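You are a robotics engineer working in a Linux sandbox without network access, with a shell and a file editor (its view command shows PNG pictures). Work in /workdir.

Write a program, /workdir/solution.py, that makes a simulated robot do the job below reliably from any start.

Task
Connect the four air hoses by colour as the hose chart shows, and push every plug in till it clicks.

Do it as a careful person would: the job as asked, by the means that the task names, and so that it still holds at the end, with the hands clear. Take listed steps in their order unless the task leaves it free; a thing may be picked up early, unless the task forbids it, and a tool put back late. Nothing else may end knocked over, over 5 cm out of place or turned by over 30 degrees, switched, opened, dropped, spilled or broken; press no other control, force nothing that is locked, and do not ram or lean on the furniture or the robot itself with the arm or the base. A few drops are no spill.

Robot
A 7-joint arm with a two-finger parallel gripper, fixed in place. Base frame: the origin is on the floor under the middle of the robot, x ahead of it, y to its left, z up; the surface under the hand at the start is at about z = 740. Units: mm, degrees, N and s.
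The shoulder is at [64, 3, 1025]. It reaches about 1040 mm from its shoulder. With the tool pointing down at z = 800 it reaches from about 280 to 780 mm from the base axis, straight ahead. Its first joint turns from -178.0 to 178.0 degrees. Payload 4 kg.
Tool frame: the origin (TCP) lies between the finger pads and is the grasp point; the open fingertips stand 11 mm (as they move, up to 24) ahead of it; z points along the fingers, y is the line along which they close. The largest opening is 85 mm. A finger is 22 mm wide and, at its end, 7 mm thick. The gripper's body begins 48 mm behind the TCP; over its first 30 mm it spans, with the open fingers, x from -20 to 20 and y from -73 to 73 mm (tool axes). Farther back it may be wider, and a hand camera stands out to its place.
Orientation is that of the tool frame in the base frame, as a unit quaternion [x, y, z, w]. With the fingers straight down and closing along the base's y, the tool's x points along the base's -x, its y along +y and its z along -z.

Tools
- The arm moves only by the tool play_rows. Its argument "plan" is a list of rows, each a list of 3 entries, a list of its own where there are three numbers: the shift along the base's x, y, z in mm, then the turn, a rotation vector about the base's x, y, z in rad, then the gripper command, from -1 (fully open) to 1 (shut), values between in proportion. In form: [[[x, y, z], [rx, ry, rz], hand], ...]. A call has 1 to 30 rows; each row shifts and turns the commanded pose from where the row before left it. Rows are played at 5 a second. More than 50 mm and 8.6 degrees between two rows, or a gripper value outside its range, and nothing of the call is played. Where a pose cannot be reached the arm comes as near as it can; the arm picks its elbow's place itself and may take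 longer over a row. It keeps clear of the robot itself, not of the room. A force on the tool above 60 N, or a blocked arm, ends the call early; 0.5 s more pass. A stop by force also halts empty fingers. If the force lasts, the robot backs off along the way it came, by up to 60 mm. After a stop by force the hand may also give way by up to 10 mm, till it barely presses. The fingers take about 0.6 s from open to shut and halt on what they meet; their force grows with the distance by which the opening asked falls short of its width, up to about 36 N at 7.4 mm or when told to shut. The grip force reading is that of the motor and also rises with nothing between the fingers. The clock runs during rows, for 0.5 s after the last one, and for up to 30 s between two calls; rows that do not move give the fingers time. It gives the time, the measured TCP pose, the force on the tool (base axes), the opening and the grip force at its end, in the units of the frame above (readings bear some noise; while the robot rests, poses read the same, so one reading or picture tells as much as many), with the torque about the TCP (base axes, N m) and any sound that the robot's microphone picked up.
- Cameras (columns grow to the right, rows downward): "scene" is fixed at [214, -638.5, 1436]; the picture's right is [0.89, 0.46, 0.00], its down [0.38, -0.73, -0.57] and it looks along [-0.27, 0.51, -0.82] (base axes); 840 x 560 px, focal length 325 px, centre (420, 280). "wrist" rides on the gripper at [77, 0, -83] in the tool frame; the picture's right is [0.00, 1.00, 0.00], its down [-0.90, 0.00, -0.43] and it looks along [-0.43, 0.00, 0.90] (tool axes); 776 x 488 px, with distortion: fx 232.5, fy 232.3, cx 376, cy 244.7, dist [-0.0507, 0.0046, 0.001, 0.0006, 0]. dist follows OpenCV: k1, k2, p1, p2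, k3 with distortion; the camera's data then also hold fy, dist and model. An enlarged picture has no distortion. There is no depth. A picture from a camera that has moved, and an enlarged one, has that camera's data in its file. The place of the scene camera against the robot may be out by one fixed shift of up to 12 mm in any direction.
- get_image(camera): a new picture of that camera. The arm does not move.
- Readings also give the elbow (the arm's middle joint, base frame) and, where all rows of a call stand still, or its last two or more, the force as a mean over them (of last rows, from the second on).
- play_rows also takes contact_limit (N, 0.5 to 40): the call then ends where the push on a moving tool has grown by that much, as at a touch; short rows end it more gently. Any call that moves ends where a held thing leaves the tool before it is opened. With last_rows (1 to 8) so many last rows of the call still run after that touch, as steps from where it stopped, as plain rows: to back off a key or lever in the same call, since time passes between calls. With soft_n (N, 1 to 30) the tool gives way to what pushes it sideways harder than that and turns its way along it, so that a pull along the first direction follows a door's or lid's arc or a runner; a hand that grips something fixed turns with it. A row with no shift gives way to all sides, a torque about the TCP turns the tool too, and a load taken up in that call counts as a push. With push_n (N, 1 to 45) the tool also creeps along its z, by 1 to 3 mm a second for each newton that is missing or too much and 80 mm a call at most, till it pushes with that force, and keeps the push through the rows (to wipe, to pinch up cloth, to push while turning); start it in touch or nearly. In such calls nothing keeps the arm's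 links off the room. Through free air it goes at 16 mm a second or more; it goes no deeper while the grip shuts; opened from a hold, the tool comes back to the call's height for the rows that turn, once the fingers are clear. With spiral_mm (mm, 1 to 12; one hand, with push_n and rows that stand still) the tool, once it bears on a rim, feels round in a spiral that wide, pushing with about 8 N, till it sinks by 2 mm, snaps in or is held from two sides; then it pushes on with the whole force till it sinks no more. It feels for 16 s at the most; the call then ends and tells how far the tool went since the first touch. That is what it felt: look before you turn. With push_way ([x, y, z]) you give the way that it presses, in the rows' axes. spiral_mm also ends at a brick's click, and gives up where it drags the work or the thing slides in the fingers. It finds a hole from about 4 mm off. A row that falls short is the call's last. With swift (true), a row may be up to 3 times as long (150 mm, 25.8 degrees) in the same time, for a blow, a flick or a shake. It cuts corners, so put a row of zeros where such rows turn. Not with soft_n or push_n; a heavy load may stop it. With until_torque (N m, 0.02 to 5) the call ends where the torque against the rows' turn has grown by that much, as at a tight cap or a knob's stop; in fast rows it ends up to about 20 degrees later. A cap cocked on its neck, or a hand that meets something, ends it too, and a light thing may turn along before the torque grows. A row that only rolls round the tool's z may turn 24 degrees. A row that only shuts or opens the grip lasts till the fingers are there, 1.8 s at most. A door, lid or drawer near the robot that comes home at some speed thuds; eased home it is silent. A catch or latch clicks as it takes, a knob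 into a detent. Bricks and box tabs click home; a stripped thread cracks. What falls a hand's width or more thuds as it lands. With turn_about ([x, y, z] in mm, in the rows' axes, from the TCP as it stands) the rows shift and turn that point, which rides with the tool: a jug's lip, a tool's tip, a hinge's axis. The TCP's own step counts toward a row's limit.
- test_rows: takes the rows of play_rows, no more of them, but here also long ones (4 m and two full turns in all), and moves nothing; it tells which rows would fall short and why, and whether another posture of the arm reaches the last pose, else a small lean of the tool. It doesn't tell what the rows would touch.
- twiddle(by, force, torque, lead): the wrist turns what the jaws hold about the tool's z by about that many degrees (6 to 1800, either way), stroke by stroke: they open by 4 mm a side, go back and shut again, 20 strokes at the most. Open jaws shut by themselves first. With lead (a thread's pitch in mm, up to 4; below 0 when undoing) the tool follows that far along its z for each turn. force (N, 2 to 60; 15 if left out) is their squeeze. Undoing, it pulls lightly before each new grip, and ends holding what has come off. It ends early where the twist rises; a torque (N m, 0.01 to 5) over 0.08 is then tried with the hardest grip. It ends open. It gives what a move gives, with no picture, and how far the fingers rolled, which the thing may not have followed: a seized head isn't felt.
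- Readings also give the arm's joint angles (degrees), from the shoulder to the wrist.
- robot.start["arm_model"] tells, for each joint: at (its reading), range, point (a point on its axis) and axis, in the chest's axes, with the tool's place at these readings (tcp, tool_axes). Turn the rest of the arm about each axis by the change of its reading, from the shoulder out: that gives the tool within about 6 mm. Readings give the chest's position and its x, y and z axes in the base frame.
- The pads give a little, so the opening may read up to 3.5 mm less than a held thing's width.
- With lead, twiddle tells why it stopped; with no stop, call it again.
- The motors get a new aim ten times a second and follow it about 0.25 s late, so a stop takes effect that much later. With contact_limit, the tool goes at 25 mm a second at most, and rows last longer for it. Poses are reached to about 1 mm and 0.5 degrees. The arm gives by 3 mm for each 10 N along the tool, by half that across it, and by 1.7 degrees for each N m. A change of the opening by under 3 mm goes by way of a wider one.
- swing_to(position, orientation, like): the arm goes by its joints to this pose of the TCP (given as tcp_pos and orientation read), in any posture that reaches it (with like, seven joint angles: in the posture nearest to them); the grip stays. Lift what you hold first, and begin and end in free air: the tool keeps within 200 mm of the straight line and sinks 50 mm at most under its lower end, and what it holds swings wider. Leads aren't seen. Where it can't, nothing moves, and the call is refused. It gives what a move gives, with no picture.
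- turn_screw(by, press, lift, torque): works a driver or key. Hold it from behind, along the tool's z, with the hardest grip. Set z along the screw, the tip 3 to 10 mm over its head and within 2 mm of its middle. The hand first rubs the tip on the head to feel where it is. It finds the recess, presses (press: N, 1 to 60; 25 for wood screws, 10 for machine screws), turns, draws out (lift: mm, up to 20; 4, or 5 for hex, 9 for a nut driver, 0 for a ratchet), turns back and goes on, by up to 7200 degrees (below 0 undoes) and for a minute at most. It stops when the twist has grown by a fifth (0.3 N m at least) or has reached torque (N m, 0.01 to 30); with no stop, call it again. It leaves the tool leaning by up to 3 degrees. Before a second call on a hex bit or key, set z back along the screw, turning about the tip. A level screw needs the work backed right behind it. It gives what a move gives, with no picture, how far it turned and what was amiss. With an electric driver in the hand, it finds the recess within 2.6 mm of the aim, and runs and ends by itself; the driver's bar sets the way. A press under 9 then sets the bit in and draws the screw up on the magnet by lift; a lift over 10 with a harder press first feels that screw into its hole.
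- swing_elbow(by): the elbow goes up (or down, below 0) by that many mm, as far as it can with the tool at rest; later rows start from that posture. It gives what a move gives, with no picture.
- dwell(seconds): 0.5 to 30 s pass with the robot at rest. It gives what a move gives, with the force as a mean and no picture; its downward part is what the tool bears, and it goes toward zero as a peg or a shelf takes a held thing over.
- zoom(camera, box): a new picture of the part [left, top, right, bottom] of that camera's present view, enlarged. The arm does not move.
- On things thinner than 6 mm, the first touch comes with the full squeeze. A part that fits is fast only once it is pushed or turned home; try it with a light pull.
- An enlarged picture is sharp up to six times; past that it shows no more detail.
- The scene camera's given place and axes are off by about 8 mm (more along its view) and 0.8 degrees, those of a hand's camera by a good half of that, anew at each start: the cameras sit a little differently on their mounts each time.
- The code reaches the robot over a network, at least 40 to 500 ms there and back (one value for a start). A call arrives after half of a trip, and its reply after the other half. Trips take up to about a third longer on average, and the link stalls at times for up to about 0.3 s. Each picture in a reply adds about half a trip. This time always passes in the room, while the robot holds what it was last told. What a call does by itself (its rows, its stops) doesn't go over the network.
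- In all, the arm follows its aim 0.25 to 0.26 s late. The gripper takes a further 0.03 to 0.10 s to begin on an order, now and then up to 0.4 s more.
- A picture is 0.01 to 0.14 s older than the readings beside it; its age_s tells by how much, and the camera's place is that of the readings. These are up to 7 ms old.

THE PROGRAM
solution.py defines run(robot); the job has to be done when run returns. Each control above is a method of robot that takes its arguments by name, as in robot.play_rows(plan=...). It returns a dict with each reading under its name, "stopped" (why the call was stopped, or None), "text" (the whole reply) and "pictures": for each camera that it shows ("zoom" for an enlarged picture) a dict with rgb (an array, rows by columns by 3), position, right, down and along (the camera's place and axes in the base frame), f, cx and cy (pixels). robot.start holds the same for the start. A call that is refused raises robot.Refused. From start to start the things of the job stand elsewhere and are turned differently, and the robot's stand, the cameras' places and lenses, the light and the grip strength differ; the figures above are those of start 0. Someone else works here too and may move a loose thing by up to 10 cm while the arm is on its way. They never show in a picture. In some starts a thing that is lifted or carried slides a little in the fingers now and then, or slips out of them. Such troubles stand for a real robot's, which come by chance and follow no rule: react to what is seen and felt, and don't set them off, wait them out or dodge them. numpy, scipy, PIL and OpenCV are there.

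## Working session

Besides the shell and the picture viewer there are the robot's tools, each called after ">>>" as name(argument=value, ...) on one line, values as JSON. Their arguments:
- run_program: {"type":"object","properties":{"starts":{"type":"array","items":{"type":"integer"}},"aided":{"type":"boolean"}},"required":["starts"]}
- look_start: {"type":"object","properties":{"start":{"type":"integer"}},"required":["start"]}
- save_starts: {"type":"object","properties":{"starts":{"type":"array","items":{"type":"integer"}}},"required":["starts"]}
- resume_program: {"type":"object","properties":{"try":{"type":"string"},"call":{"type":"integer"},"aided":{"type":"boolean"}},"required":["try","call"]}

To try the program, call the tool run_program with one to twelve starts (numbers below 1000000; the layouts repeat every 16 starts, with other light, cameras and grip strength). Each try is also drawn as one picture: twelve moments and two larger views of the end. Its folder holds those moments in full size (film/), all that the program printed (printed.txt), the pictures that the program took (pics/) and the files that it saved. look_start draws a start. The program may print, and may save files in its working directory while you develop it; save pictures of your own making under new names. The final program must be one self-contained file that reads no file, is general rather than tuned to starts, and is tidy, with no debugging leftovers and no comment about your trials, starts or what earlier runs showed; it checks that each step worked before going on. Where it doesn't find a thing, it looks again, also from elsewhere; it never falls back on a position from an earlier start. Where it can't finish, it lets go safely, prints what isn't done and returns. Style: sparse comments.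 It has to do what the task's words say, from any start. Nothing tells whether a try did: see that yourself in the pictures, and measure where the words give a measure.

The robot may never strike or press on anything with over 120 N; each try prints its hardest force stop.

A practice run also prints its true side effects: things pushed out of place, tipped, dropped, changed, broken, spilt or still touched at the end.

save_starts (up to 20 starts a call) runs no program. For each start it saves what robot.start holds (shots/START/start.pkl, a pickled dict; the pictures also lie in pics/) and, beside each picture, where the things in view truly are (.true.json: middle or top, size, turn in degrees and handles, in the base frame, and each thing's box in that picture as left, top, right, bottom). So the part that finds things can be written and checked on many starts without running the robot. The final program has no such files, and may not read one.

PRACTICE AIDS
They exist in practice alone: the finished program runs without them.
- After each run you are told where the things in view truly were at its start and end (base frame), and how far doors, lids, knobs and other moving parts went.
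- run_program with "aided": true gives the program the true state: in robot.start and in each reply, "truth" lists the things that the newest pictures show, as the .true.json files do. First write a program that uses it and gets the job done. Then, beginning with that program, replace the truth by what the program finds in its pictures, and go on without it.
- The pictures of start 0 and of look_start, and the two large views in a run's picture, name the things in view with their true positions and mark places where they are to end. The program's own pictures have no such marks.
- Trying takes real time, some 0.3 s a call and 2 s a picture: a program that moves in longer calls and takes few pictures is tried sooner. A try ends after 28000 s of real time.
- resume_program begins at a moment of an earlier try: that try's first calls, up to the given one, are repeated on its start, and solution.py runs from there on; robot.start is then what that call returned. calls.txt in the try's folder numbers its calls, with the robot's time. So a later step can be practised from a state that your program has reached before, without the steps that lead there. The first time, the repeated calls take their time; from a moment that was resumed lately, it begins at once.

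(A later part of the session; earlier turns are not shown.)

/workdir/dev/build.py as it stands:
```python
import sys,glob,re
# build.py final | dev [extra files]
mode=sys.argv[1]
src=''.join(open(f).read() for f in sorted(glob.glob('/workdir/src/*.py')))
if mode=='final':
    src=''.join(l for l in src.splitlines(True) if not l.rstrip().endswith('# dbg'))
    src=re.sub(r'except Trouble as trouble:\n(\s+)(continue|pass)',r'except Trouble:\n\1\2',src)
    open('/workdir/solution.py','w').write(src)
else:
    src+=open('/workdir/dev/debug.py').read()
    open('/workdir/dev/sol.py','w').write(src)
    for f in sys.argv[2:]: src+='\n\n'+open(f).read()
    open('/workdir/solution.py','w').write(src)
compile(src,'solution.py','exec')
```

View /workdir/runs/028_start126/film.png

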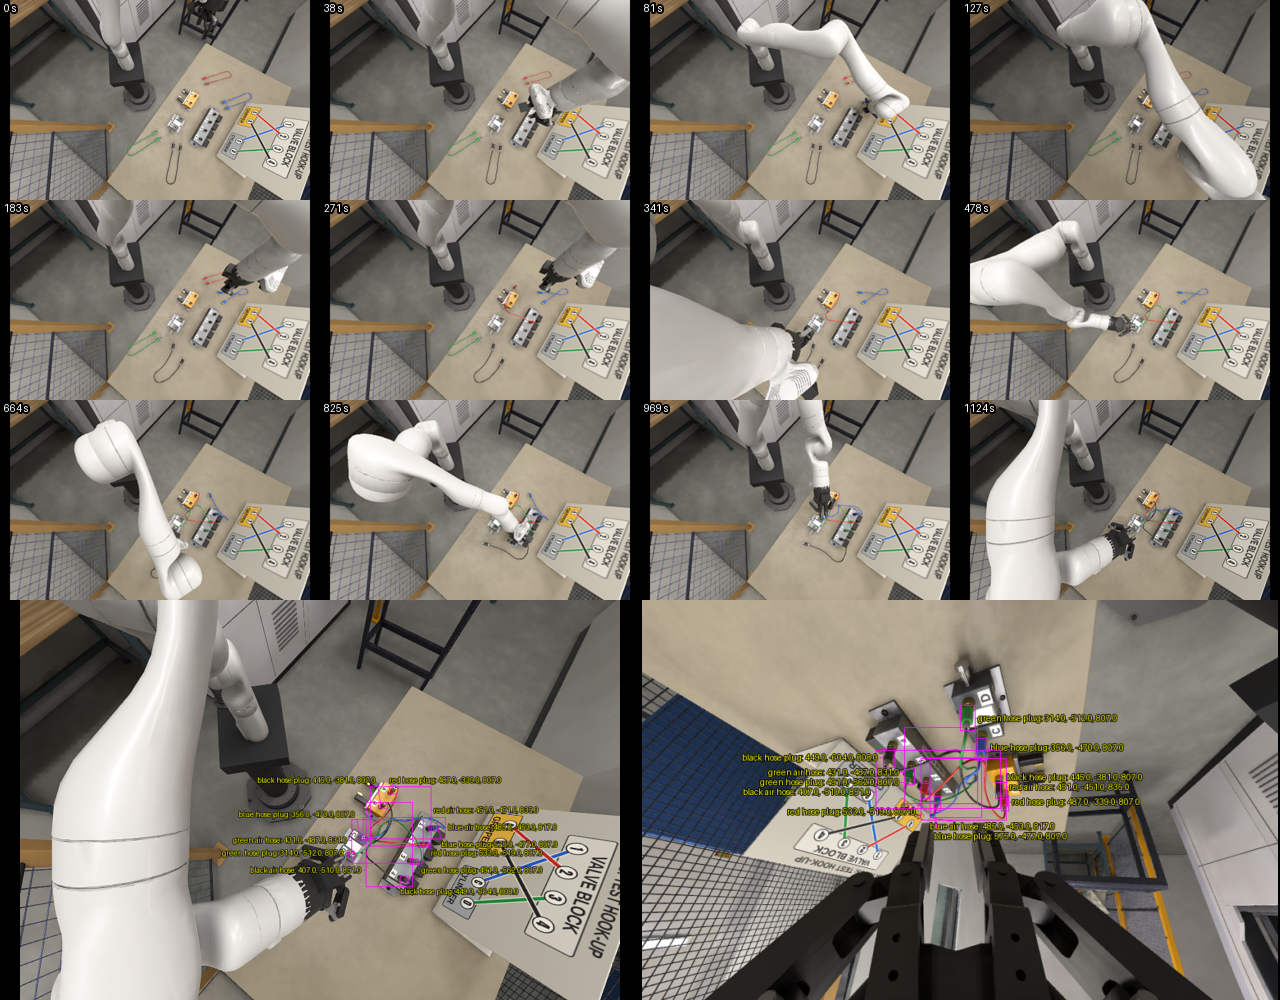

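```bash
cd /workdir && python3 dev/brief.py runs/028_start126 runs/028_start114 runs/028_start112 runs/028_start120; for d in runs/028_*; do python3 dev/brief.py $d | grep CHECK; done
```

```text
== runs/028_start126
[7] aim [ 408.49 -466.18 775. ] 0 18 8
[35] renamed [('1234', 0.89), ('1234', 0.0), ('1234', 0.86), ('1234', 0.9), ('1234', 0.89), ('1234', 0.66), ('1234', 0.89), ('1234', 0.87), ('1234', 0.9), ('1234', 0.89)]
[35] renamed [('AB', 0.0), ('AB', 0.18), ('AB', 0.18), ('AB', 0.47), ('AB', 0.0), ('AB', 0.92), ('AB', 0.0), ('AB', 0.92), ('AB', 0.0), ('AB', 0.91)]
[35] renamed [('CD', 0.0), ('CD', 0.94), ('CD', 0.0), ('CD', 0.96), ('CD', 0.0), ('CD', 0.96), ('CD', 0.0), ('CD', -0.22), ('CD', 0.0), ('CD', 0.93)]
[48] P blue - 2.68 -25/-1 from (-105,68,7|-34|0.80) to (-181,-20,17|-45)
[73] P black - 1.4 -25/1 from (291,-63,7|-158|0.70) to (359,-20,17|-165)
[103] P red 2 4.65 22/1 from (-215,-168,7|-37|0.75) to (60,0,91|-165) OK
[139] P red A 1.75 45/1 from (-109,-192,12|171,-17|0.76) to (-35,-160,90|-125) OK
[175] P green 3 3.15 55/1 from (314,-246,7|155|0.78) to (120,0,91|-25) OK
[210] P green D 2.98 22/1 from (273,-206,11|-1,-16|0.76) to (210,-160,90|-65) OK
[246] P blue - 2.54 -25/-1 from (-131,30,7|-24|0.79) to (-181,-140,17|-15)
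[275] P blue 1 3.65 22/-1 from (-183,-136,7|-28|0.77) to (0,0,90|-155) OK
[311] P black - 5.29 0/1 from (308,-103,7|-165|0.68) to (359,-220,17|-165)
[345] P black - 4.51 26/1 from (341,-14,7|150|0.67) to (359,-20,17|105)
[388] P black 4 11.08 45/-1 from (363,-15,7|123|0.70) to (180,0,90|-95) OK
[429] P blue - 3.85 0/1 from (-120,-69,7|-129|0.78) to (-181,-220,17|-135)
[455] P blue C 11.02 35/1 from (-188,-210,7|-112|0.73) to (150,-160,91|-135) OK
[491] P black B 5.99 10/-1 from (325,-148,7|-71|0.72) to (25,-160,91|-55) OK
[545] CHECK 2:-0.3/3 A:0.54/2 3:-0.36/3 D:0.08/3 1:-0.16/3 4:-0.01/2 C:0.3/3 B:0.29/3
== runs/028_start114
[4] aim [ 324.91 -399.51 775. ] 0 14 8
[32] renamed [('1234', 0.91), ('1234', 0.0), ('1234', 0.74), ('1234', 0.74), ('1234', 0.89), ('1234', 0.45), ('1234', 0.89), ('1234', 0.89), ('1234', 0.89), ('1234', 0.67)]
[32] renamed [('AB', 0.0), ('AB', 0.28), ('BA', 0.18), ('AB', 0.89), ('AB', 0.0), ('AB', 0.92), ('AB', 0.0), ('AB', 0.94), ('AB', 0.0), ('AB', 0.92)]
[32] renamed [('CD', 0.0), ('CD', 0.95), ('CD', 0.95), ('CD', 0.95), ('CD', 0.0), ('CD', 0.95), ('CD', 0.0), ('DC', 0.06), ('CD', 0.0), ('CD', 0.94)]
[58] P black - 1.28 -25/1 from (263,-1,7|-171|0.70) to (359,20,17|-165) ! black plug is no longer where it was
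[80] P black - 7.28 -25/-1 from (263,-1,7|-171|0.71) to (359,20,17|-165)
[107] P black - 7.47 0/1 from (272,-45,7|179|0.68) to (359,-100,17|-165)
[133] P red - 0.57 0/1 from (-99,-132,7|-5|0.75) to (-221,-100,17|15)
[160] P red 2 2.38 55/1 from (-105,-175,7|16|0.73) to (60,0,90|165) OK
[195] P red - 5.17 -26/1 from (-147,-78,7|176|0.75) to (-181,-140,17|-165)
[204] TROUBLE a hose lies right beside the red plug
[216] P red - 1.08 0/1 lead 38.0 from (-109,-81,7|175) to (-155,-133,17|-165)
[222] down [ 0.19 -1.03 -0.98] 
[239] P red A 1.35 55/1 from (-191,-144,7|-164|0.71) to (-34,-160,91|-145) OK
[274] P green - 5.58 26/1 from (244,-208,7|-159|0.70) to (359,-180,17|-165) ~5 ! green end was held up on its way
[300] P green - 5.7 26/-1 from (240,-209,7|-165|0.67) to (359,-180,17|-165)
[309] TROUBLE a hose lies right beside the green plug
[321] P green - 1.54 0/1 lead 62.0 from (293,-191,7|-165) to (401,-169,17|-165)
[372] P green - 0.55 0/1 from (262,-247,9|-176,-1|0.66) to (359,-220,17|165)
[400] P green 3 3.09 45/1 from (358,-220,7|162|0.77) to (120,0,90|-15)
[421] pushed 14 [ 9.03 1.71 -1.52] [0.2 0.3 0.4] [None] SANK 14.4
[428] pushed 14 [ 8.11 4.3 -1.92] [-0.5 0.1 1.2] [None] SANK 14.4 ! green plug did not click into port 3
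[456] P green 3 4.74 35/-1 from (328,-179,7|-174|0.78) to (120,0,90|-65) OK
[487] P green D 3.06 22/-1 from (285,-121,7|-99|0.75) to (210,-159,90|-45) OK
[525] P blue 1 4.56 22/-1 from (-146,-58,7|-32|0.70) to (0,0,91|-175) OK
[562] P black 4 6.89 10/-1 from (358,-100,9|-165|0.67) to (180,1,90|-45)
[581] pushed 14 [-5.68 -2.05 -0.17] [-0.1 0.3 1.8] [None] SANK 14.4
[582] pushed 20 [-5.48 -2.65 0.13] [-3.8 5.7 18.7] [None] - 14.4
[590] pushed 14 [-5.78 -1.45 -0.37] [-0.2 -0.4 0.6] [None] SANK 14.4
[591] pushed 20 [-5.78 -2.25 0.03] [-3.6 5.2 19.6] [None] - 14.4 ! black plug did not click into port 4
[621] P black 4 3.19 55/1 from (346,118,7|76|0.70) to (180,1,90|-15) OK
[655] P blue C 6.1 10/-1 from (-91,-24,7|-129|0.72) to (150,-159,91|-75) OK
[679] ELBOW 275.09 [-6. 2. -8. -1. 1. 7. 0.]
[690] P black - 1.8 0/1 lead 47.0 from (342,-107,7|46) to (367,-51,17|-15)
[722] P black B 13.15 22/1 from (392,-73,7|-49|0.64) to (26,-160,91|-45) OK
[775] CHECK 2:-0.45/3 A:-0.13/3 3:0.02/3 D:0.02/3 1:-0.55/2 4:0.02/3 C:0.3/3 B:0.26/3
== runs/028_start112
[6] aim [ 385.86 -306.4 775. ] 0 17 8
[34] renamed [('1234', 0.91), ('1234', 0.0), ('1234', 0.89), ('1234', 0.87), ('1234', 0.88), ('1234', 0.65), ('1234', 0.89), ('1234', 0.88), ('1234', 0.89), ('1234', 0.75)]
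[34] renamed [('AB', 0.0), ('AB', 0.93), ('AB', 0.1), ('AB', 0.5), ('AB', 0.0), ('AB', 0.93), ('AB', 0.0), ('AB', 0.92), ('AB', 0.0), ('AB', 0.92)]
[34] renamed [('CD', 0.0), ('CD', 0.35), ('CD', 0.0), ('CD', 0.96), ('CD', 0.0), ('CD', 0.94), ('CD', 0.0), ('CD', 0.22), ('CD', 0.0), ('CD', 0.94)]
[46] P blue - 5.86 -25/1 from (-114,-99,7|24|0.76) to (-260,-179,17|15)
[93] P red 2 1.32 55/1 from (-169,-164,7|8|0.79) to (60,1,91|-55) OK
[134] P red A 1.45 55/1 from (-158,-190,7|-116|0.77) to (-33,-160,90|-135) OK
[171] P green 3 6.29 22/1 from (370,-217,7|-141|0.71) to (120,2,91|-5) OK
[209] P green - 1.53 30/1 from (300,-178,9|18,-7|0.75) to (360,21,17|15)
[238] P green D 2.01 45/1 from (356,22,7|32|0.72) to (212,-157,91|-45) OK
[272] P blue - 5.13 0/1 from (-69,-72,7|55|0.67) to (-180,-219,17|15)
[280] TROUBLE a hose lies right beside the blue plug
[292] P blue - 2.33 25/1 lead 62.0 from (-102,-120,7|56) to (-222,-229,17|15)
[325] P blue 1 4.11 55/1 from (-139,-54,7|33|0.71) to (0,0,91|-85)
[346] pushed 14 [-5.72 0.99 -9.79] [-4.5 -1.4 7.6] [None] - 16.0
[353] pushed 14 [-0.55 -2.03 -7.89] [ 1.1 -0.2 2.2] [None] SANK 16.0
[354] pushed 20 [-6.7 -1.58 0.91] [ 3.7 -4.2 15.6] [None] - 14.1 ~1 ~2 ~2 ! blue plug did not click into port 1
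[384] P blue - 1.22 30/1 from (-121,-148,7|-0|0.79) to (-220,-139,17|15)
[412] P blue 1 5.35 45/1 from (-218,-141,7|15|0.76) to (0,-0,91|-175) OK
[453] P black 4 2.91 22/-1 from (367,-84,7|-155|0.73) to (180,2,90|-15) OK
[486] P blue - 4.17 0/1 from (-142,-57,7|123|0.70) to (-220,21,17|165) ~2
[514] P blue C 11.2 55/1 from (-220,21,7|156|0.73) to (152,-157,91|-165) OK
[549] P black B 6.03 45/1 from (329,-55,7|-36|0.75) to (27,-159,90|-25) OK
[601] CHECK 2:-0.44/3 A:0.72/3 3:-0.18/3 D:0.02/3 1:-0.23/2 4:-0.14/3 C:0.1/3 B:0.07/3
[617] P press A 0.1 aim [-100. 35.] dz 1.6
[657] CHECK 2:-0.5/3 A:-0.13/3 3:-0.11/3 D:-0.07/3 1:-0.25/3 4:-0.13/3 C:0.23/3 B:0.54/3
[673] P press B 8.79 aim [30. 35.] dz 1.4
[712] CHECK 2:-0.25/3 A:0.17/3 3:-0.0/3 D:0.03/3 1:-0.28/2 4:-0.11/3 C:0.18/3 B:0.04/3
== runs/028_start120
[7] aim [ 416.14 -411.39 775. ] 0 26 8
[36] renamed [('1234', 0.93), ('1234', 0.0), ('1234', 0.92), ('1234', 0.91), ('1234', 0.93), ('1234', 0.92), ('1234', 0.9), ('1234', 0.91), ('1234', 0.92), ('1234', 0.76)]
[36] renamed [('AB', 0.0), ('AB', 0.35), ('AB', 0.48), ('AB', 0.45), ('AB', 0.0), ('AB', 0.94), ('AB', 0.0), ('AB', 0.93), ('AB', 0.0), ('AB', 0.93)]
[36] renamed [('CD', 0.0), ('CD', -0.07), ('CD', 0.0), ('CD', 0.96), ('CD', 0.0), ('CD', 0.97), ('CD', 0.0), ('DC', -0.03), ('CD', 0.0), ('CD', 0.97)]
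[48] P blue - 0.53 0/1 from (-85,-53,7|29|0.72) to (-182,-61,17|15)
[76] P blue - 3.51 -25/1 from (-63,-93,7|29|0.79) to (-222,-141,17|15)
[115] P red - 4.89 -25/1 from (-196,-205,7|9|0.79) to (-262,-101,17|45)
[122] down [0.12 1.15 3.23]  ! fingers met something beside the plug
[138] P red - 2.9 -25/-1 from (-196,-205,7|9|0.81) to (-262,-101,17|45)
[165] P red 2 1.3 55/1 from (-264,-99,7|44|0.77) to (60,-1,91|-55) OK
[198] P red - 0.9 0/1 from (-127,-163,7|-119|0.76) to (-222,-61,17|-165)
[223] P red A 5.77 55/1 from (-224,-60,7|-154|0.78) to (-37,-160,90|-125) OK
[262] P green - 2.03 0/1 from (343,-181,7|163|0.78) to (358,-141,17|165)
[307] P green 3 4.32 45/-1 from (359,-141,7|163|0.77) to (120,-2,91|-85) OK
[339] P green - 2.69 25/1 lead 38.0 from (264,-110,7|-68) to (332,12,17|15)
[370] P green D 3.8 55/1 from (371,17,7|-8|0.74) to (208,-163,90|-45) OK
[406] P blue 1 8.74 35/-1 from (-212,-111,7|42|0.62) to (0,0,91|-85) OK
[444] P black 4 9.18 55/1 from (344,-86,7|157|0.71) to (180,-2,90|-35) OK
[481] P blue - 2.71 -45/1 from (-172,-45,7|-136|0.79) to (-182,-181,17|-135)
[508] P blue C 10.4 22/-1 from (-148,-130,7|-115|0.79) to (148,-162,91|-145) OK
[540] P black B 4.26 45/1 from (326,-50,7|52|0.76) to (23,-160,91|-35)
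[546] TROUBLE swing_to was refused: it found no way there; nothing moved
[558] P black - 4.55 0/1 from (326,-50,7|52|0.76) to (398,-101,17|-15)
[585] P black B 3.98 35/1 from (390,-105,7|12|0.72) to (23,-160,91|-35) OK
[639] CHECK 2:0.01/2 A:0.16/3 3:0.02/3 D:0.39/3 1:0.06/3 4:-0.3/2 C:-0.07/3 B:-0.05/3
[601] CHECK 2:-0.44/3 A:0.72/3 3:-0.18/3 D:0.02/3 1:-0.23/2 4:-0.14/3 C:0.1/3 B:0.07/3
[657] CHECK 2:-0.5/3 A:-0.13/3 3:-0.11/3 D:-0.07/3 1:-0.25/3 4:-0.13/3 C:0.23/3 B:0.54/3
[712] CHECK 2:-0.25/3 A:0.17/3 3:-0.0/3 D:0.03/3 1:-0.28/2 4:-0.11/3 C:0.18/3 B:0.04/3
[775] CHECK 2:-0.45/3 A:-0.13/3 3:0.02/3 D:0.02/3 1:-0.55/2 4:0.02/3 C:0.3/3 B:0.26/3
[543] CHECK 2:-0.49/3 A:0.14/3 3:-0.12/3 D:0.3/3 1:0.02/3 4:-0.65/3 C:0.19/3 B:0.13/3
[617] CHECK 2:0.02/3 A:0.23/3 3:-0.31/3 D:0.21/3 1:-0.24/3 4:-0.16/3 C:0.25/3 B:-0.01/3
[639] CHECK 2:0.01/2 A:0.16/3 3:0.02/3 D:0.39/3 1:0.06/3 4:-0.3/2 C:-0.07/3 B:-0.05/3
[540] CHECK 2:-0.34/3 A:0.3/3 3:-0.02/2 D:0.33/3 1:-0.24/3 4:0.23/2 C:0.4/3 B:0.11/3
[534] CHECK 2:-0.19/3 A:0.06/3 3:-0.34/3 D:0.03/3 1:-0.58/3 4:-1.29/2 C:0.26/3 B:0.26/3
[545] CHECK 2:-0.3/3 A:0.54/2 3:-0.36/3 D:0.08/3 1:-0.16/3 4:-0.01/2 C:0.3/3 B:0.29/3
[672] CHECK 2:-0.24/3 A:-0.15/3 3:-0.27/3 D:-0.04/3 1:0.01/3 4:-0.04/3 C:0.4/3 B:-0.06/3
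[558] CHECK 2:-0.26/3 A:0.5/3 3:-0.19/3 D:0.65/3 1:-0.31/3 4:-0.52/2 C:0.3/3 B:0.36/3
```

```bash
cd /workdir && rm -rf dev/src_028 && cp -r src dev/src_028 && python3 dev/build.py final && awk 'length>120' solution.py | wc -l; python3 -m pyflakes solution.py 2>&1 | head; grep -nE "note\(|keep\(|trace\(|dbg|snapshot" solution.py | head; awk -F'[][]' '$2>=388 && $2<=430' runs/028_start126/log.txt | cut -c1-200; sed -n '405,420p' runs/028_start126/trace.txt | cut -c1-260; cat dev/t12.py
```

```text
0
python3.13: No module named pyflakes
[388] inspect black (363,-15,7|123,0|0.64) (205,-23,7|-86,0|0.24) (216,8,39|99,-28|0.26) (194,45,29|-87,-19|0.27) {'red': (497, 862), 'green': (587, 864), 'blue': (406, 848), 'black': (684, 758)}
[388] PLAN black 4 cost 11.08 lean 45 flip -1 lead 0.0 from (363,-15,7|123,0|0.70) to (180,0,90|-95,-0|0.00) easy 50 top 100
[393] near [-0.   -0.34  2.31] 0.24 0.65
[396] down [-0.77  1.18  1.29] None
[398] width 16.0 [-0.5 -0.9  2.1]
[408] hover [ 0.02 -0.12  0.07]
[409] touch [-0.23  0.09 -8.07] [0.9 0.3 0.3]
[410] pushed 14 [-0.95  0.01 -0.17] [ 1.2  0.3 -0.3] [None] stopped in row 8: it sank and bears again, or is held from two sides; the commanded pose is now the measured one 13.9
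[411] pushed 20 [-0.69  0.48  2.13] [-5.3  6.8 19.4] ['snap'] None 13.9
[413] pushed 25 [-0.76  0.56  2.33] [-6.2  8.3 25.8] [None] None 13.9
[414] SEATED 4
[429] inspect blue (-120,-69,7|-129,0|0.72) (2,10,111|86,21|0.21) {'red': (376, 866), 'green': (640, 862), 'blue': (415, 850), 'black': (741, 982)}
[429] direct 12.59 least 0.58 shift 3.85
[429] PLAN blue None cost 3.85 lean 0 flip 1 lead 0.0 from (-120,-69,7|-129,0|0.78) to (-181,-220,17|-135,0|0.00) easy -6 top 30
405 779 swing_to {} 818.1 [424.7, -595.4, 896.8] [0.6, -0.9, -0.1] 15.7 [-82  47 -39  94  90  24 -76] {}
406 783 play_rows {'plan': 4, 'contact_limit': 4} 821.2 [436.2, -588.7, 843.9] [0.1, 0.5, -0.1] 15.7 [-87  56 -45  98 121  23 -92] {}
407 784 swing_to {} 822.1 [435.6, -589.8, 843.7] [-0.4, -0.2, -0.1] 15.7 [-88  56 -46  98 120  24 -90] {}
408 785 zoom {'camera': 'wrist', 'box': [303, 227, 455, 322]} None None None None [] {'5.05 times; it has a': ''}
409 788 play_rows {'plan': 10, 'contact_limit': 4} 825.0 [435.8, -589.8, 829.7] [0.9, 0.3, 0.3] 15.7 [-89  59 -48  98 124  25 -91] {'stopped in row 10': 'the force on the tool changed by as much as was asked; the commanded p'}
410 797 play_rows {'plan': 8, 'push_n': 14, 'push_way': [0, 0, -1], 'spiral_mm': 5} 829.4 [436.2, -590.4, 821.8] [1.2, 0.3, -0.3] 13.9 [-92  64 -53 101 136  31 -97] {'mean force': '[-0.55, 0.7, 8.25]', 'the tool went since ': '[0.4, -0.3, -6.0]', 'stopped in r
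411 801 play_rows {'plan': 8, 'push_n': 20, 'push_way': [0, 0, -1]} 831.6 [436.4, -589.9, 819.5] [-5.3, 6.8, 19.4] 13.9 [-93  66 -54 101 140  33 -98] {'mean force': '[-4.88, 5.66, 15.54]', 'heard': 'snap'}
412 804 play_rows {'plan': 8, 'push_n': 2, 'push_way': [0, 0, -1]} 833.8 [436.6, -590.3, 819.9] [-0.1, -0.5, 3.5] 13.9 [-93  65 -54 101 137  32 -97] {'mean force': '[-1.03, 0.92, 4.72]'}
413 807 play_rows {'plan': 8, 'push_n': 25, 'push_way': [0, 0, -1]} 836.0 [436.5, -589.9, 819.3] [-6.2, 8.3, 25.8] 13.9 [-93  66 -55 102 140  34 -98] {'mean force': '[-5.31, 6.43, 20.1]'}
414 812 play_rows {'plan': 8, 'push_n': 2, 'push_way': [0, 0, -1]} 838.2 [436.7, -590.4, 820.0] [0.3, -0.8, 0.3] 13.9 [-93  65 -54 101 137  32 -97] {'mean force': '[-0.56, 0.82, 5.28]'}
415 814 play_rows {'plan': 2} 839.4 [436.5, -590.7, 818.9] [0.3, 0.3, -0.4] 26.8 [-93  65 -54 101 137  32 -97] {'mean force': '[0.01, 0.07, 0.02]'}
416 820 play_rows {'plan': 5, 'contact_limit': 4} 845.7 [417.7, -565.8, 950.0] [0.2, 0.0, -0.2] 26.8 [-91  41 -45 103 110  15 -87] {}
417 823 play_rows {'plan': 3, 'contact_limit': 4} 850.4 [415.7, -567.8, 1051.7] [0.1, -0.6, -0.2] 26.8 [-98  35 -57  95  63  23 -40] {}
418 824 swing_to {} 853.7 [554.1, -325.1, 1012.6] [-0.2, 1.3, -0.8] 26.8 [-43  33 -31  76  36  65 -33] {}
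419 825 get_image {'camera': 'wrist'} None None None None [] {}
420 827 zoom {'camera': 'wrist', 'box': [268, 171, 388, 247]} None None None None [] {'6.30 times; it has a': ''}
import sys; sys.path.insert(0,'/workdir/dev')
from t3 import *
allp=[]
for f in sorted(glob.glob('runs/022_*/check_*.pkl')):
    W,mount=load_world(os.path.dirname(f));P={}
    for n,c,p,h in pickle.load(open(f,'rb')):
        v=View(p,h,mount);centre=W.ports[n]+SEATED*UP
        if v.sees(centre+np.outer([-20,0,20],UP)[None]).all():
            pa=Patch(v,centre,c);e=pa.eye.copy();s=pa.align_on_port(W.ports[n]);P.setdefault(n,[]).append((pa,s,e-pa.eye,c))
    out=[]
    for n,l in sorted(P.items()):
        ps=[p for p,s,_,_ in l if s>0.35]
        r,sc=(plug_rise(ps,W.ports[n]) if ps else 9),0
        out.append('%s%s %.2f(%.2f) dz%s'%(n,l[0][3][:3],r,sc,np.round([d[2] for _,s,d,_ in l],1)))
    print(f[9:-4],' | '.join(out),flush=True)
```

```bash
cd /workdir && ls dev; ls shots | head -3; cat shots/32/pics/*wrist*.true.json | head -c 600; echo; ls runs/028_start126 | tr '\n' ' '; sed -n '409,413p' runs/028_start126/calls.txt | cut -c1-200; echo; for d in runs/028_*; do echo $d; grep -E "pushed (14|20|25)|SEATED" $d/log.txt | sed -E 's/stopped in row.*one//; s/ +/ /g' | awk '/SEATED/{print $3": "prev2" | "prev; prev="";prev2="";next}{prev2=prev;prev=$0}' | sed -E 's/\[[0-9]+\] pushed//g' | cut -c1-170; done
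```

```text
base.py
brief.py
brief.sh
build.py
d0.npy
d1.npy
d12.npy
d5.npy
debug.py
ex.py
fin.py
geo.py
hov.py
kin.py
lay.py
m_scene0.png
m_scene1.png
m_scene2.png
m_scene3.png
m_wrist0.png
m_wrist1.png
m_wrist2.png
m_wrist3.png
mont.py
p0.png
p0.txt
p1.png
p12.png
p5.png
pk.py
ports0.npy
ports1.npy
ports12.npy
ports5.npy
run_survey.py
snap.py
sol.py
src_013
src_015
src_016
src_022
src_024
src_028
sub.py
t.png
t1.png
t1.py
t10.py
t11.py
t12.py
t13.py
t14.py
t15.py
t16.py
t17.py
t2.png
t2.py
t3.py
t4.py
t5.py
t6.py
t7.py
t8.py
t9.py
tile.py
top.py
tz.py
x.py
x_low.py
x_pull.py
zt.py
0
1
10
{"time_s": 0.0, "things": [{"name": "blue air hose", "centre": [580.0, -82.0, 743.0], "corners": [[590.0, -1.0, 742.0], [524.0, -165.0, 747.0], [566.0, -181.0, 747.0], [620.0, -9.0, 742.0]], "top_z": 747.0, "box": [448, 321, 469, 342]}, {"name": "blue hose plug", "centre": [516.0, -185.0, 747.0], "size": [14.0, 16.0, 46.0], "yaw": 56.0, "tilt": 90, "foot_top_z": [740.0, 754.0], "box": [437, 312, 459, 324]}, {"name": "blue hose plug", "centre": [558.0, -201.0, 747.0], "size": [14.0, 16.0, 46.0], "yaw": 77.0, "tilt": 90, "foot_top_z": [740.0, 754.0], "box": [426, 328, 448, 339]}, {"name": "red a
bench_007.pkl calls.txt check_545.pkl film film.png hover_123.pkl hover_156.pkl hover_194.pkl hover_226.pkl hover_292.pkl hover_408.pkl hover_472.pkl hover_508.pkl inspect_048.pkl inspect_073.pkl inspect_103.pkl inspect_139.pkl inspect_175.pkl inspect_210.pkl inspect_246.pkl inspect_275.pkl inspect_311.pkl inspect_345.pkl inspect_370.pkl inspect_388.pkl inspect_429.pkl inspect_455.pkl inspect_491.pkl log.txt near_052.pkl near_080.pkl near_108.pkl near_143.pkl near_181.pkl near_214.pkl near_251.pkl near_279.pkl near_316.pkl near_350.pkl near_393.pkl near_434.pkl near_460.pkl near_497.pkl pics printed.txt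 snap_035.pkl snap_061.pkl snap_090.pkl snap_130.pkl snap_163.pkl snap_201.pkl snap_233.pkl snap_263.pkl snap_299.pkl snap_329.pkl snap_361.pkl snap_417.pkl snap_445.pkl snap_479.pkl solution.py start.pkl trace.txt world_035.pkl 409 825.0 s play_rows
410 829.4 s play_rows
411 831.6 s play_rows
412 833.8 s play_rows
413 836.0 s play_rows

runs/028_start112
2:  14 [ 2.87 -1.12 2.76] [-0.4 0.9 -0.5] ['snap'] 13.9 |  20 [ 2.16 -1.1 3.86] [-4.7 4.4 20. ] [None] None 13.9
A:  14 [1.35 0.18 0.87] [ 2. -0.4 0.9] ['snap'] 15.6 |  20 [0.65 0.58 2.77] [-1.8 1.7 20.1] [None] None 15.6
3:  14 [4.38 2.09 2.59] [0.5 0.1 0.2] ['snap'] 13.9 |  20 [4.79 1.92 3.39] [-3.4 2. 19.2] [None] None 13.9
D:  14 [2.24 1.04 1.58] [-0.1 0.3 1.3] ['snap'] 15.8 |  20 [1.94 1.24 6.58] [-1.2 0.6 16.8] [None] None 15.8
1:  14 [-2.23 -0.9 1.93] [0.2 1. 1.7] ['snap'] 14.1 |  20 [-1.76 -0.65 2.43] [-2.8 4. 19.3] [None] None 14.1
4:  14 [1.84 0.81 4.06] [0.2 0.7 0.8] ['snap'] 16.1 |  20 [2.24 0.92 5.76] [-3.7 3.5 19.4] [None] None 16.1
C:  14 [ 2.6 -2.99 2.58] [0.7 0. 1.1] ['snap'] 14.0 |  20 [ 2.97 -2.74 3.08] [-0.1 2.3 22.2] [None] None 14.0
B:  14 [-0.14 1.08 0.04] [-1.6 -0.3 -1. ] ['snap'] 16.0 |  20 [-0.29 0.92 3.84] [-3.8 0.9 19. ] [None] None 16.0
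runs/028_start114
2:  14 [0.37 1.26 1.93] [-0.1 -1.7 -0.2] ['snap'] 13.9 |  20 [0.68 1.32 2.13] [-3.7 5.9 19.5] [None] None 13.9
A:  14 [0.94 1.48 0.18] [ 0.8 -0.3 1.1] ['snap'] 16.2 |  20 [1.07 1.66 0.48] [-1.2 0.8 18.6] [None] None 16.2
3:  14 [-0.18 2.24 -0.49] [-0.8 -0.7 -0.2] ['snap'] 16.3 |  20 [-0.73 1.6 1.21] [-5.7 3.9 19.7] [None] None 15.2
D:  14 [0.93 0.83 1.48] [ 0.4 -0.3 0.3] ['snap'] 15.8 |  20 [1.13 0.83 1.98] [-2. 4.4 20.7] [None] None 15.8
1:  14 [0.81 1.16 2.11] [-1.1 -0.3 0.4] ['snap'] 16.0 |  20 [1.16 1.26 2.51] [-3.1 4.1 18.5] [None] None 16.0
4:  14 [ 1.52 -0.21 1.49] [ 0. 0.5 -0.1] ['snap'] 15.9 |  20 [ 1.79 -0.29 1.79] [-2.9 6. 19.5] [None] None 15.9
C:  14 [4.26 0.8 1.78] [ 0.1 -0.7 1.6] ['snap'] 14.4 |  20 [4.67 0.91 2.28] [-1.3 0.5 20.2] [None] None 14.4
B:  14 [-0.78 0.24 0.08] [ 0. 0.2 -0.7] ['snap'] 16.2 |  20 [-0.88 0.24 1.48] [-3.8 1.1 20.2] [None] None 15.7
runs/028_start116
2:  14 [ 0.48 -1.91 1.01] [-0.7 -0.5 -1.5] ['snap'] 14.0 |  20 [ 0.26 -1.97 2.41] [-2.7 4.5 19.8] [None] None 14.0
A:  14 [0.78 0.84 4.05] [ 0.2 -0.4 0.7] ['snap'] 16.1 |  20 [0.53 1.04 4.75] [-0.4 0.2 20.4] [None] None 16.1
3:  14 [ 1.24 -0.9 4.06] [0. 0.1 1. ] ['snap'] 15.9 |  20 [ 1.29 -1.31 4.86] [-1.9 5.2 19.2] [None] None 15.9
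D:  20 [ 4.79 -0.72 0.16] [-0.6 4.5 19.4] ['snap'] None 14.0 |  25 [ 3.65 -0.94 0.96] [ 1.5 4.2 25. ] [None] None 14.0
1:  14 [2.54 2.44 2.99] [ 1.1 -0.2 1.2] ['snap'] 14.3 |  20 [3.02 2.55 3.49] [-2.4 4.4 19.1] [None] None 14.3
4:  14 [3.25 0.24 2.29] [ 0.6 -0.5 -3.3] ['snap'] 14.6 |  20 [ 3.81 -0.07 4.39] [-3.6 7.1 19.5] [None] None 14.6
C:  14 [1.2 0.64 2.26] [-0.7 -1.2 -2.2] ['snap'] 15.8 |  20 [0.17 0.19 4.76] [-0.1 4.4 18. ] [None] None 15.8
B:  14 [ 0.25 -1.07 5.27] [ 0.6 0.1 -0.5] ['snap'] 14.0 |  20 [ 0.66 -1.04 5.67] [-3.9 1.9 19.9] [None] None 14.0
runs/028_start117
2:  14 [1.64 0.38 1.57] [ 0.4 -0.5 0.8] ['snap'] 16.0 |  20 [1.93 0.49 1.87] [-4.1 1.8 18.8] [None] None 16.0
A:  14 [1.1 1.55 1.18] [ 0.9 0. -3.6] ['snap'] 15.9 |  20 [1.42 1.51 1.58] [-2.2 1.2 19.8] [None] None 15.9
3:  14 [ 1.43 -1.04 1.59] [0.7 0.2 0.5] ['snap'] 16.4 |  20 [ 1.14 -0.93 2.09] [-5.6 0.2 19.6] [None] None 16.4
D:  20 [-2.73 0.04 3.24] [-5.2 0.4 21.4] ['snap'] None 16.0 |  25 [-2.73 0.04 3.34] [-5.9 0. 24.5] [None] None 16.0
1:  14 [0.64 1.4 1.34] [ 0.2 0.9 -0.2] ['snap'] 16.2 |  20 [0.93 1.45 1.64] [-5. 0.6 18.6] [None] None 16.2
4:  14 [-0.82 -0.94 1.35] [-0.3 0.7 -1.7] ['snap'] 15.9 |  20 [-0.32 -1.33 2.35] [-5.3 0.2 21.1] [None] None 15.9
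C:  14 [0.76 0.16 0.46] [ 0.5 -0.3 -3.2] ['snap'] 15.9 |  20 [ 1.16 -0.04 1.86] [-3.2 0.7 21.4] [None] None 15.9
B:  14 [ 0.84 -0.49 1.86] [ 0.6 -0.9 0.4] ['snap'] 13.9 |  20 [ 1.15 -0.5 2.16] [-0.5 -1.7 20.7] [None] None 13.9
runs/028_start120
2:  14 [1.13 0.91 2.03] [-1.1 -0.1 0.1] ['snap'] 16.0 |  20 [0.19 0.77 4.63] [-4.7 5.2 18.8] [None] None 16.0
A:  20 [ 0.9 -1.46 2.18] [-3.3 2.8 18.9] ['snap'] None 16.0 |  25 [ 0.57 -1.31 8.58] [-3. 3.6 21.9] [None] None 16.0
3:  14 [1.87 0.26 1.8 ] [-1. 1. 0.] ['snap'] 16.0 |  20 [1. 0.47 3.9 ] [-4.4 3.7 18.7] [None] None 16.0
D:  14 [1.87 1.39 2.55] [-1.1 -0.8 -0.4] ['snap'] 16.0 |  20 [1.77 0.79 4.45] [-2.7 4.6 18.5] [None] None 16.0
1:  14 [ 0.18 -0.65 0.46] [ 1.6 -0.5 -3.5] ['snap'] 13.8 |  20 [-0.64 -0.22 2.76] [-6.1 6.7 20.5] [None] None 13.8
4:  14 [1.18 0.19 2.46] [0.6 0.2 0. ] ['snap'] 16.0 |  20 [0.48 0.17 4.36] [-5.2 6.1 19.6] [None] None 16.0
C:  14 [0.98 0.58 2.4 ] [ 0.6 0.8 -2.2] ['snap'] 14.5 |  20 [1.13 0.86 4. ] [-1.1 4.9 20.3] [None] None 13.8
B:  14 [1.97 0.77 1.91] [0. 0.1 0.6] ['snap'] 16.1 |  20 [1.73 0.94 2.71] [-4.8 1.9 17.3] [None] None 16.1
runs/028_start122
2:  14 [1.27 0.95 1.84] [ 0.7 0. -0.2] ['snap'] 15.7 |  20 [0.75 1.25 2.34] [-6.1 4.9 19.6] [None] None 15.0
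A:  14 [-0.03 0.56 -0.42] [ 0.3 -0.7 0. ] ['snap'] 14.2 |  20 [ 0.15 0.69 -0.12] [-4.5 3.5 19.4] [None] None 14.2
3:  14 [ 0.05 -2.69 1.16] [-0.6 0.1 -0.2] ['snap'] 16.0 |  20 [ 0.36 -2.63 1.46] [-6.4 6.2 19.6] [None] None 16.0
D:  14 [ 1.77 -0.81 2.16] [-0.4 0.1 0.5] ['snap'] 14.5 |  20 [ 2.09 -0.82 2.56] [-3.5 3.9 19. ] [None] None 14.5
1:  14 [-1.04 0.77 0.65] [ 0.8 -1.7 1.5] ['snap'] 14.1 |  20 [-0.76 0.88 1.05] [-6.3 5.2 19.7] [None] None 14.1
4:  20 [ 4.39 -2.1 2.61] [-5. 5.4 20.7] ['snap'] None 13.9 |  25 [ 4.39 -2.1 2.81] [-4.8 6.7 24.6] [None] None 13.9
C:  14 [ 0.22 -0.16 -0.41] [ 0.6 -0.3 -0.9] ['snap'] 16.0 |  20 [-0.38 0.24 1.19] [-1. 5.8 20.4] [None] None 16.0
B:  14 [0.98 1.1 0.93] [-0.1 -0.5 -0.9] ['snap'] 15.9 |  20 [0.02 0.87 1.93] [-5. 2.6 18.7] [None] None 15.9
runs/028_start124
2:  14 [-0.84 -1.77 1.55] [ 0.1 0.3 -2.7] ['snap'] 16.3 |  20 [-0.51 -1.15 2.35] [-5.3 6.2 20.2] [None] None 16.3
A:  14 [ 1.84 -0.54 1.12] [-0.8 -0.2 0.7] ['snap'] 13.9 |  20 [ 1.59 -0.28 1.72] [-5.2 2.2 19.3] [None] None 13.9
3:  14 [ 2.28 -0.43 1.79] [-0.1 0.7 0.2] ['snap'] 15.9 |  20 [ 1.69 -0.54 4.49] [-6.4 5.3 19. ] [None] None 15.9
D:  20 [-0.27 -1.13 1.05] [-5.8 3.9 19. ] ['snap'] None 16.1 |  25 [-0.75 -0.71 6.15] [-4.2 3.7 22.8] [None] None 16.1
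1:  14 [ 1.87 -2.25 1.86] [-1.8 0.1 0.4] ['snap'] 16.2 |  20 [ 0.37 -1.58 3.06] [-5.5 0.9 19. ] [None] None 16.2
4:  14 [-0.17 -1.63 -2.48] [-1.4 0. -1.3] ['snap'] 15.8 |  20 [ 0.23 -1.73 -1.68] [-5.5 5.6 19.1] [None] None 15.8
C:  14 [ 1.22 -1.12 2.46] [-0.3 -1.3 0.2] ['snap'] 16.0 |  20 [ 0.38 -0.96 5.96] [-4. 2.6 19. ] [None] None 16.0
B:  14 [ 1.65 -0.78 0.56] [-0.1 0.8 0.5] ['snap'] 16.2 |  20 [ 1.55 -0.78 1.76] [-5.8 2.1 18.6] [None] None 16.2
runs/028_start126
2:  14 [1.65 0.83 0.59] [-0.9 -0.3 0.6] ['snap'] 15.9 |  20 [1.99 1.21 1.49] [-5.1 5. 20.6] [None] None 15.9
A:  14 [1.9 2.06 0.82] [-0.7 0. -0.1] ['snap'] 13.8 |  20 [1.64 1.81 1.22] [-6.5 5.2 20.1] [None] None 13.8
3:  14 [ 1.76 -1.27 0.42] [-0.7 0.5 0.5] ['snap'] 15.9 |  20 [ 0.31 -1.37 1.52] [-5. 6.2 19.6] [None] None 15.9
D:  14 [1.09 0.24 1.49] [1.3 0. 1.2] ['snap'] 14.0 |  20 [1.59 0.16 1.99] [-2.6 5. 20. ] [None] None 13.7
1:  14 [0.38 1.47 3.63] [ 0.1 -0.1 0.4] ['snap'] 15.9 |  20 [0.28 1.5 4.63] [-5.3 5.5 19.5] [None] None 15.9
4:  20 [-0.69 0.48 2.13] [-5.3 6.8 19.4] ['snap'] None 13.9 |  25 [-0.76 0.56 2.33] [-6.2 8.3 25.8] [None] None 13.9
C:  14 [0.95 2.46 0.42] [ 1.5 -0.9 -0.4] ['snap'] 16.0 |  20 [-0.35 2.36 2.62] [-2.5 5. 20.5] [None] None 16.0
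B:  14 [ 1.51 -0.13 3.8 ] [ 0.6 -0.1 0. ] ['snap'] 14.0 |  20 [ 2.12 -0.14 4.5 ] [-4.6 3.4 18.9] [None] None 14.0
runs/028_start127
2:  14 [ 0.73 -0.21 2.56] [0.8 0.4 0.4] ['snap'] 16.0 |  20 [-0.73 0.15 8.06] [-3.7 4.3 18.4] [None] None 16.0
A:  14 [2.47 0.19 1.62] [ 0.4 0.3 -2.3] ['snap'] 15.9 |  20 [1.47 0.59 7.72] [-1. -0.2 17.1] [None] None 15.9
3:  14 [0.23 0.91 2.27] [ 0.1 -0.1 -1.2] ['snap'] 16.0 |  20 [-0.68 0.76 4.57] [-5.4 7.7 18.6] [None] None 16.0
D:  14 [1.33 1.18 3.17] [-0.5 -0.6 0.8] ['snap'] 15.5 |  20 [-0.1 1.06 4.47] [-1.3 4.4 20.5] [None] None 15.5
1:  14 [0.48 1.19 2.87] [-0.9 0. -0.2] ['snap'] 15.9 |  20 [-1.16 1.02 7.77] [-4.9 4.5 18.4] [None] None 15.9
4:  14 [-0.71 3.14 -0.64] [ 0.2 -0.4 0. ] ['snap'] 14.1 |  20 [-0.58 2.77 0.66] [-4.6 5.1 19.2] [None] None 14.1
C:  14 [-0.64 -0.52 2.17] [ 0.2 0.1 -3.5] ['snap'] 15.7 |  20 [-1.37 -0.47 7.07] [-1.8 3.5 17.6] [None] None 15.7
B:  14 [0.08 0.16 3.84] [ 0.5 0.3 -0.3] ['snap'] 14.1 |  20 [-1.02 0.16 5.44] [-2.7 1.5 19.2] [None] None 14.1
runs/028_start140
2:  14 [ 1.02 -0.67 0.61] [0.5 0. 1.2] ['snap'] 15.9 |  20 [ 0.33 -0.79 2.01] [-5.6 4.1 20.1] [None] None 15.9
A:  14 [0.08 0.22 1.01] [-0.4 -0.4 0.4] ['snap'] 14.1 |  20 [0.78 0.32 2.91] [-3. 2.9 19.8] [None] None 14.1
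3:  14 [0.21 0.47 1.94] [ 0.1 -0.2 0.7] ['snap'] 16.1 |  20 [-1.5 0.34 6.44] [-4.9 4.2 17.2] [None] None 16.1
D:  14 [ 2.88 -2.75 4.89] [-0.5 -0.3 -0.3] ['snap'] 14.1 |  20 [ 2.9 -2.85 5.19] [-3.6 1.7 18.8] [None] None 14.1
1:  14 [1.31 0.66 1.39] [ 0.7 -1.8 0.4] ['snap'] 16.0 |  20 [0.69 1.18 4.59] [-6.4 3.4 18.3] [None] None 16.0
4:  14 [ 5.8 0.33 -4.97] [ 0.2 -1.1 0.7] ['snap'] 14.0 |  20 [ 4.69 -0.27 -3.37] [-5.2 6. 19.4] [None] None 14.0
C:  14 [-0.21 0.15 2.04] [ 0.6 -0.6 -1.3] ['snap'] 16.1 |  20 [-0.9 0.03 4.94] [-2.8 3.9 19.2] [None] None 16.1
B:  14 [-0.34 -0.01 -0.26] [-0.9 0.1 0. ] ['snap'] 15.9 |  20 [-1.06 0.06 3.24] [-5. 3.1 20.3] [None] None 15.9
```

```bash
cd /workdir && cp solution.py dev/final_028.py && cat > solution.py <<'EOF'
def run(robot):
    for cam in ("scene", "wrist"):
        r = robot.get_image(camera=cam)
        print([(t['name'][:5], t['centre'][2], t.get('foot_top_z'), t.get('tilt')) for t in r['truth'] if 'plug' in t['name'] and t['centre'][2] > 790])
EOF
```

```text
(no output)
```

>>> resume_program(try="028_start126", call=414, aided=true)

```text
start 126: the program ran to its end; ended at 838 s after 2 calls; force stops 0; side effects: air hose black b is still touched; air hose green is still touched; picture: runs/029_start126/film.png
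truly, at the start (base frame, mm): blue air hose middle [809.0, -407.0, 743.0]; blue hose plug middle [689.0, -406.0, 747.0], turned 12.0 degrees; blue hose plug middle [697.0, -450.0, 747.0], turned 11.0 degrees; red air hose middle [728.0, -212.0, 743.0]; red hose plug middle [608.0, -206.0, 747.0], turned 33.0 degrees; red hose plug middle [614.0, -250.0, 747.0], turned 5.0 degrees; green air hose middle [78.0, -586.0, 743.0]; green hose plug middle [181.0, -525.0, 747.0], turned -7.0 degrees; green hose plug middle [197.0, -567.0, 747.0], turned -18.0 degrees; black air hose middle [259.0, -737.0, 743.0]; black hose plug middle [285.0, -619.0, 747.0], turned 65.0 degrees; black hose plug middle [326.0, -637.0, 747.0], turned 32.0 degrees
truly, at the end (base frame, mm): blue air hose middle [625.0, -477.0, 778.0]; blue hose plug middle [576.0, -477.0, 807.0], turned 11.0 degrees; blue hose plug middle [611.0, -342.0, 747.0], turned 5.0 degrees; red air hose middle [452.0, -451.0, 838.0]; red hose plug middle [533.0, -519.0, 807.0], turned 60.0 degrees; red hose plug middle [487.0, -339.0, 807.0], turned 131.0 degrees; green air hose middle [429.0, -479.0, 849.0]; green hose plug middle [491.0, -562.0, 807.0], turned 22.0 degrees; green hose plug middle [314.0, -512.0, 807.0], turned -48.0 degrees; black air hose middle [391.0, -669.0, 778.0]; black hose plug middle [241.0, -602.0, 747.0], turned 64.0 degrees; black hose plug middle [449.0, -605.0, 807.0], turned -79.0 degrees; hose chart middle [748.0, -649.0, 873.0], turned -138.0 degrees
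[('blue ', 807.0, [784.0, 830.0], 1), ('red h', 807.0, [784.0, 830.0], 0), ('red h', 807.0, [784.0, 830.0], 1), ('green', 807.0, [784.0, 830.0], 1), ('green', 807.0, [784.0, 830.0], 0), ('black', 807.0, [784.0, 831.0], 5)]
[('blue ', 807.0, [784.0, 830.0], 1), ('red h', 807.0, [784.0, 830.0], 0), ('red h', 807.0, [784.0, 830.0], 1), ('green', 807.0, [784.0, 830.0], 1), ('green', 807.0, [784.0, 830.0], 0), ('black', 807.0, [784.0, 831.0], 5)]
```

```bash
cd /workdir && cat > solution.py <<'EOF'
def run(robot):
    def say(tag):
        r = robot.get_image(camera="wrist")
        print(tag, [(t['centre'], t.get('foot_top_z'), t.get('tilt')) for t in r['truth'] if 'black hose plug' in t['name'] and t['centre'][2] > 790], [t['corners'] for t in r['truth'] if 'black air' in t['name']])
    row = lambda g: [[0, 0, 0], [0, 0, 0], g]
    say('held')
    r = robot.play_rows(plan=[row(0.39)] * 2); say('open')
    robot.dwell(seconds=20); say('later')
    r = robot.play_rows(plan=[row(1)] * 2); say('regrip'); print(r['contact_force'], r['wrist_torque'], r['width'])
    r = robot.play_rows(plan=[row(1)] * 8, push_n=20, push_way=[0, 0, -1]); say('press'); print(r['contact_force'], r['wrist_torque'], r['tcp_pos'])
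    r = robot.play_rows(plan=[row(1)] * 8, push_n=2, push_way=[0, 0, -1]); say('ease')
    r = robot.play_rows(plan=[row(0.39)] * 2); say('open')
EOF
```

```text
(no output)
```

>>> resume_program(try="028_start126", call=414, aided=true)

```text
start 126: the program ran to its end; ended at 868 s after 13 calls; force stops 0; side effects: air hose green is still touched; picture: runs/030_start126/film.png
truly, at the start (base frame, mm): blue air hose middle [809.0, -407.0, 743.0]; blue hose plug middle [689.0, -406.0, 747.0], turned 12.0 degrees; blue hose plug middle [697.0, -450.0, 747.0], turned 11.0 degrees; red air hose middle [728.0, -212.0, 743.0]; red hose plug middle [608.0, -206.0, 747.0], turned 33.0 degrees; red hose plug middle [614.0, -250.0, 747.0], turned 5.0 degrees; green air hose middle [78.0, -586.0, 743.0]; green hose plug middle [181.0, -525.0, 747.0], turned -7.0 degrees; green hose plug middle [197.0, -567.0, 747.0], turned -18.0 degrees; black air hose middle [259.0, -737.0, 743.0]; black hose plug middle [285.0, -619.0, 747.0], turned 65.0 degrees; black hose plug middle [326.0, -637.0, 747.0], turned 32.0 degrees
truly, at the end (base frame, mm): blue air hose middle [625.0, -477.0, 778.0]; blue hose plug middle [576.0, -477.0, 807.0], turned 11.0 degrees; blue hose plug middle [611.0, -342.0, 747.0], turned 5.0 degrees; red air hose middle [452.0, -451.0, 837.0]; red hose plug middle [533.0, -519.0, 807.0], turned 60.0 degrees; red hose plug middle [487.0, -339.0, 807.0], turned 131.0 degrees; green air hose middle [429.0, -478.0, 848.0]; green hose plug middle [491.0, -562.0, 807.0], turned 22.0 degrees; green hose plug middle [314.0, -512.0, 807.0], turned -48.0 degrees; black air hose middle [390.0, -669.0, 778.0]; black hose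 plug middle [241.0, -602.0, 747.0], turned 64.0 degrees; black hose plug middle [449.0, -605.0, 807.0], turned -79.0 degrees; hose chart middle [748.0, -649.0, 873.0], turned -138.0 degrees
held [([449.0, -605.0, 807.0], [784.0, 831.0], 5)] [[[260.0, -611.0, 747.0], [260.0, -611.0, 747.0], [431.0, -725.0, 763.0], [450.0, -606.0, 833.0]]]
open [([449.0, -605.0, 807.0], [784.0, 831.0], 3)] [[[260.0, -611.0, 747.0], [260.0, -611.0, 747.0], [430.0, -724.0, 764.0], [450.0, -605.0, 833.0]]]
later [([449.0, -605.0, 807.0], [784.0, 831.0], 3)] [[[260.0, -611.0, 747.0], [260.0, -611.0, 747.0], [430.0, -724.0, 764.0], [450.0, -605.0, 833.0]]]
regrip [([449.0, -605.0, 807.0], [784.0, 831.0], 3)] [[[260.0, -611.0, 747.0], [260.0, -611.0, 747.0], [430.0, -725.0, 764.0], [449.0, -606.0, 833.0]]]
[-0.6, 1.2, -0.3] [-0.04, -0.01, -0.01] 14.0
press [([449.0, -605.0, 807.0], [784.0, 830.0], 2)] [[[260.0, -611.0, 747.0], [260.0, -611.0, 747.0], [430.0, -724.0, 764.0], [449.0, -605.0, 833.0]]]
[-6.5, 7.8, 21.1] [-0.17, -0.12, -0.02] [436.5, -590.1, 818.0]
ease [([449.0, -605.0, 807.0], [784.0, 831.0], 3)] [[[260.0, -611.0, 747.0], [260.0, -611.0, 747.0], [430.0, -725.0, 764.0], [450.0, -605.0, 833.0]]]
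open [([449.0, -605.0, 807.0], [784.0, 831.0], 3)] [[[260.0, -611.0, 747.0], [260.0, -611.0, 747.0], [430.0, -724.0, 764.0], [449.0, -605.0, 833.0]]]
```

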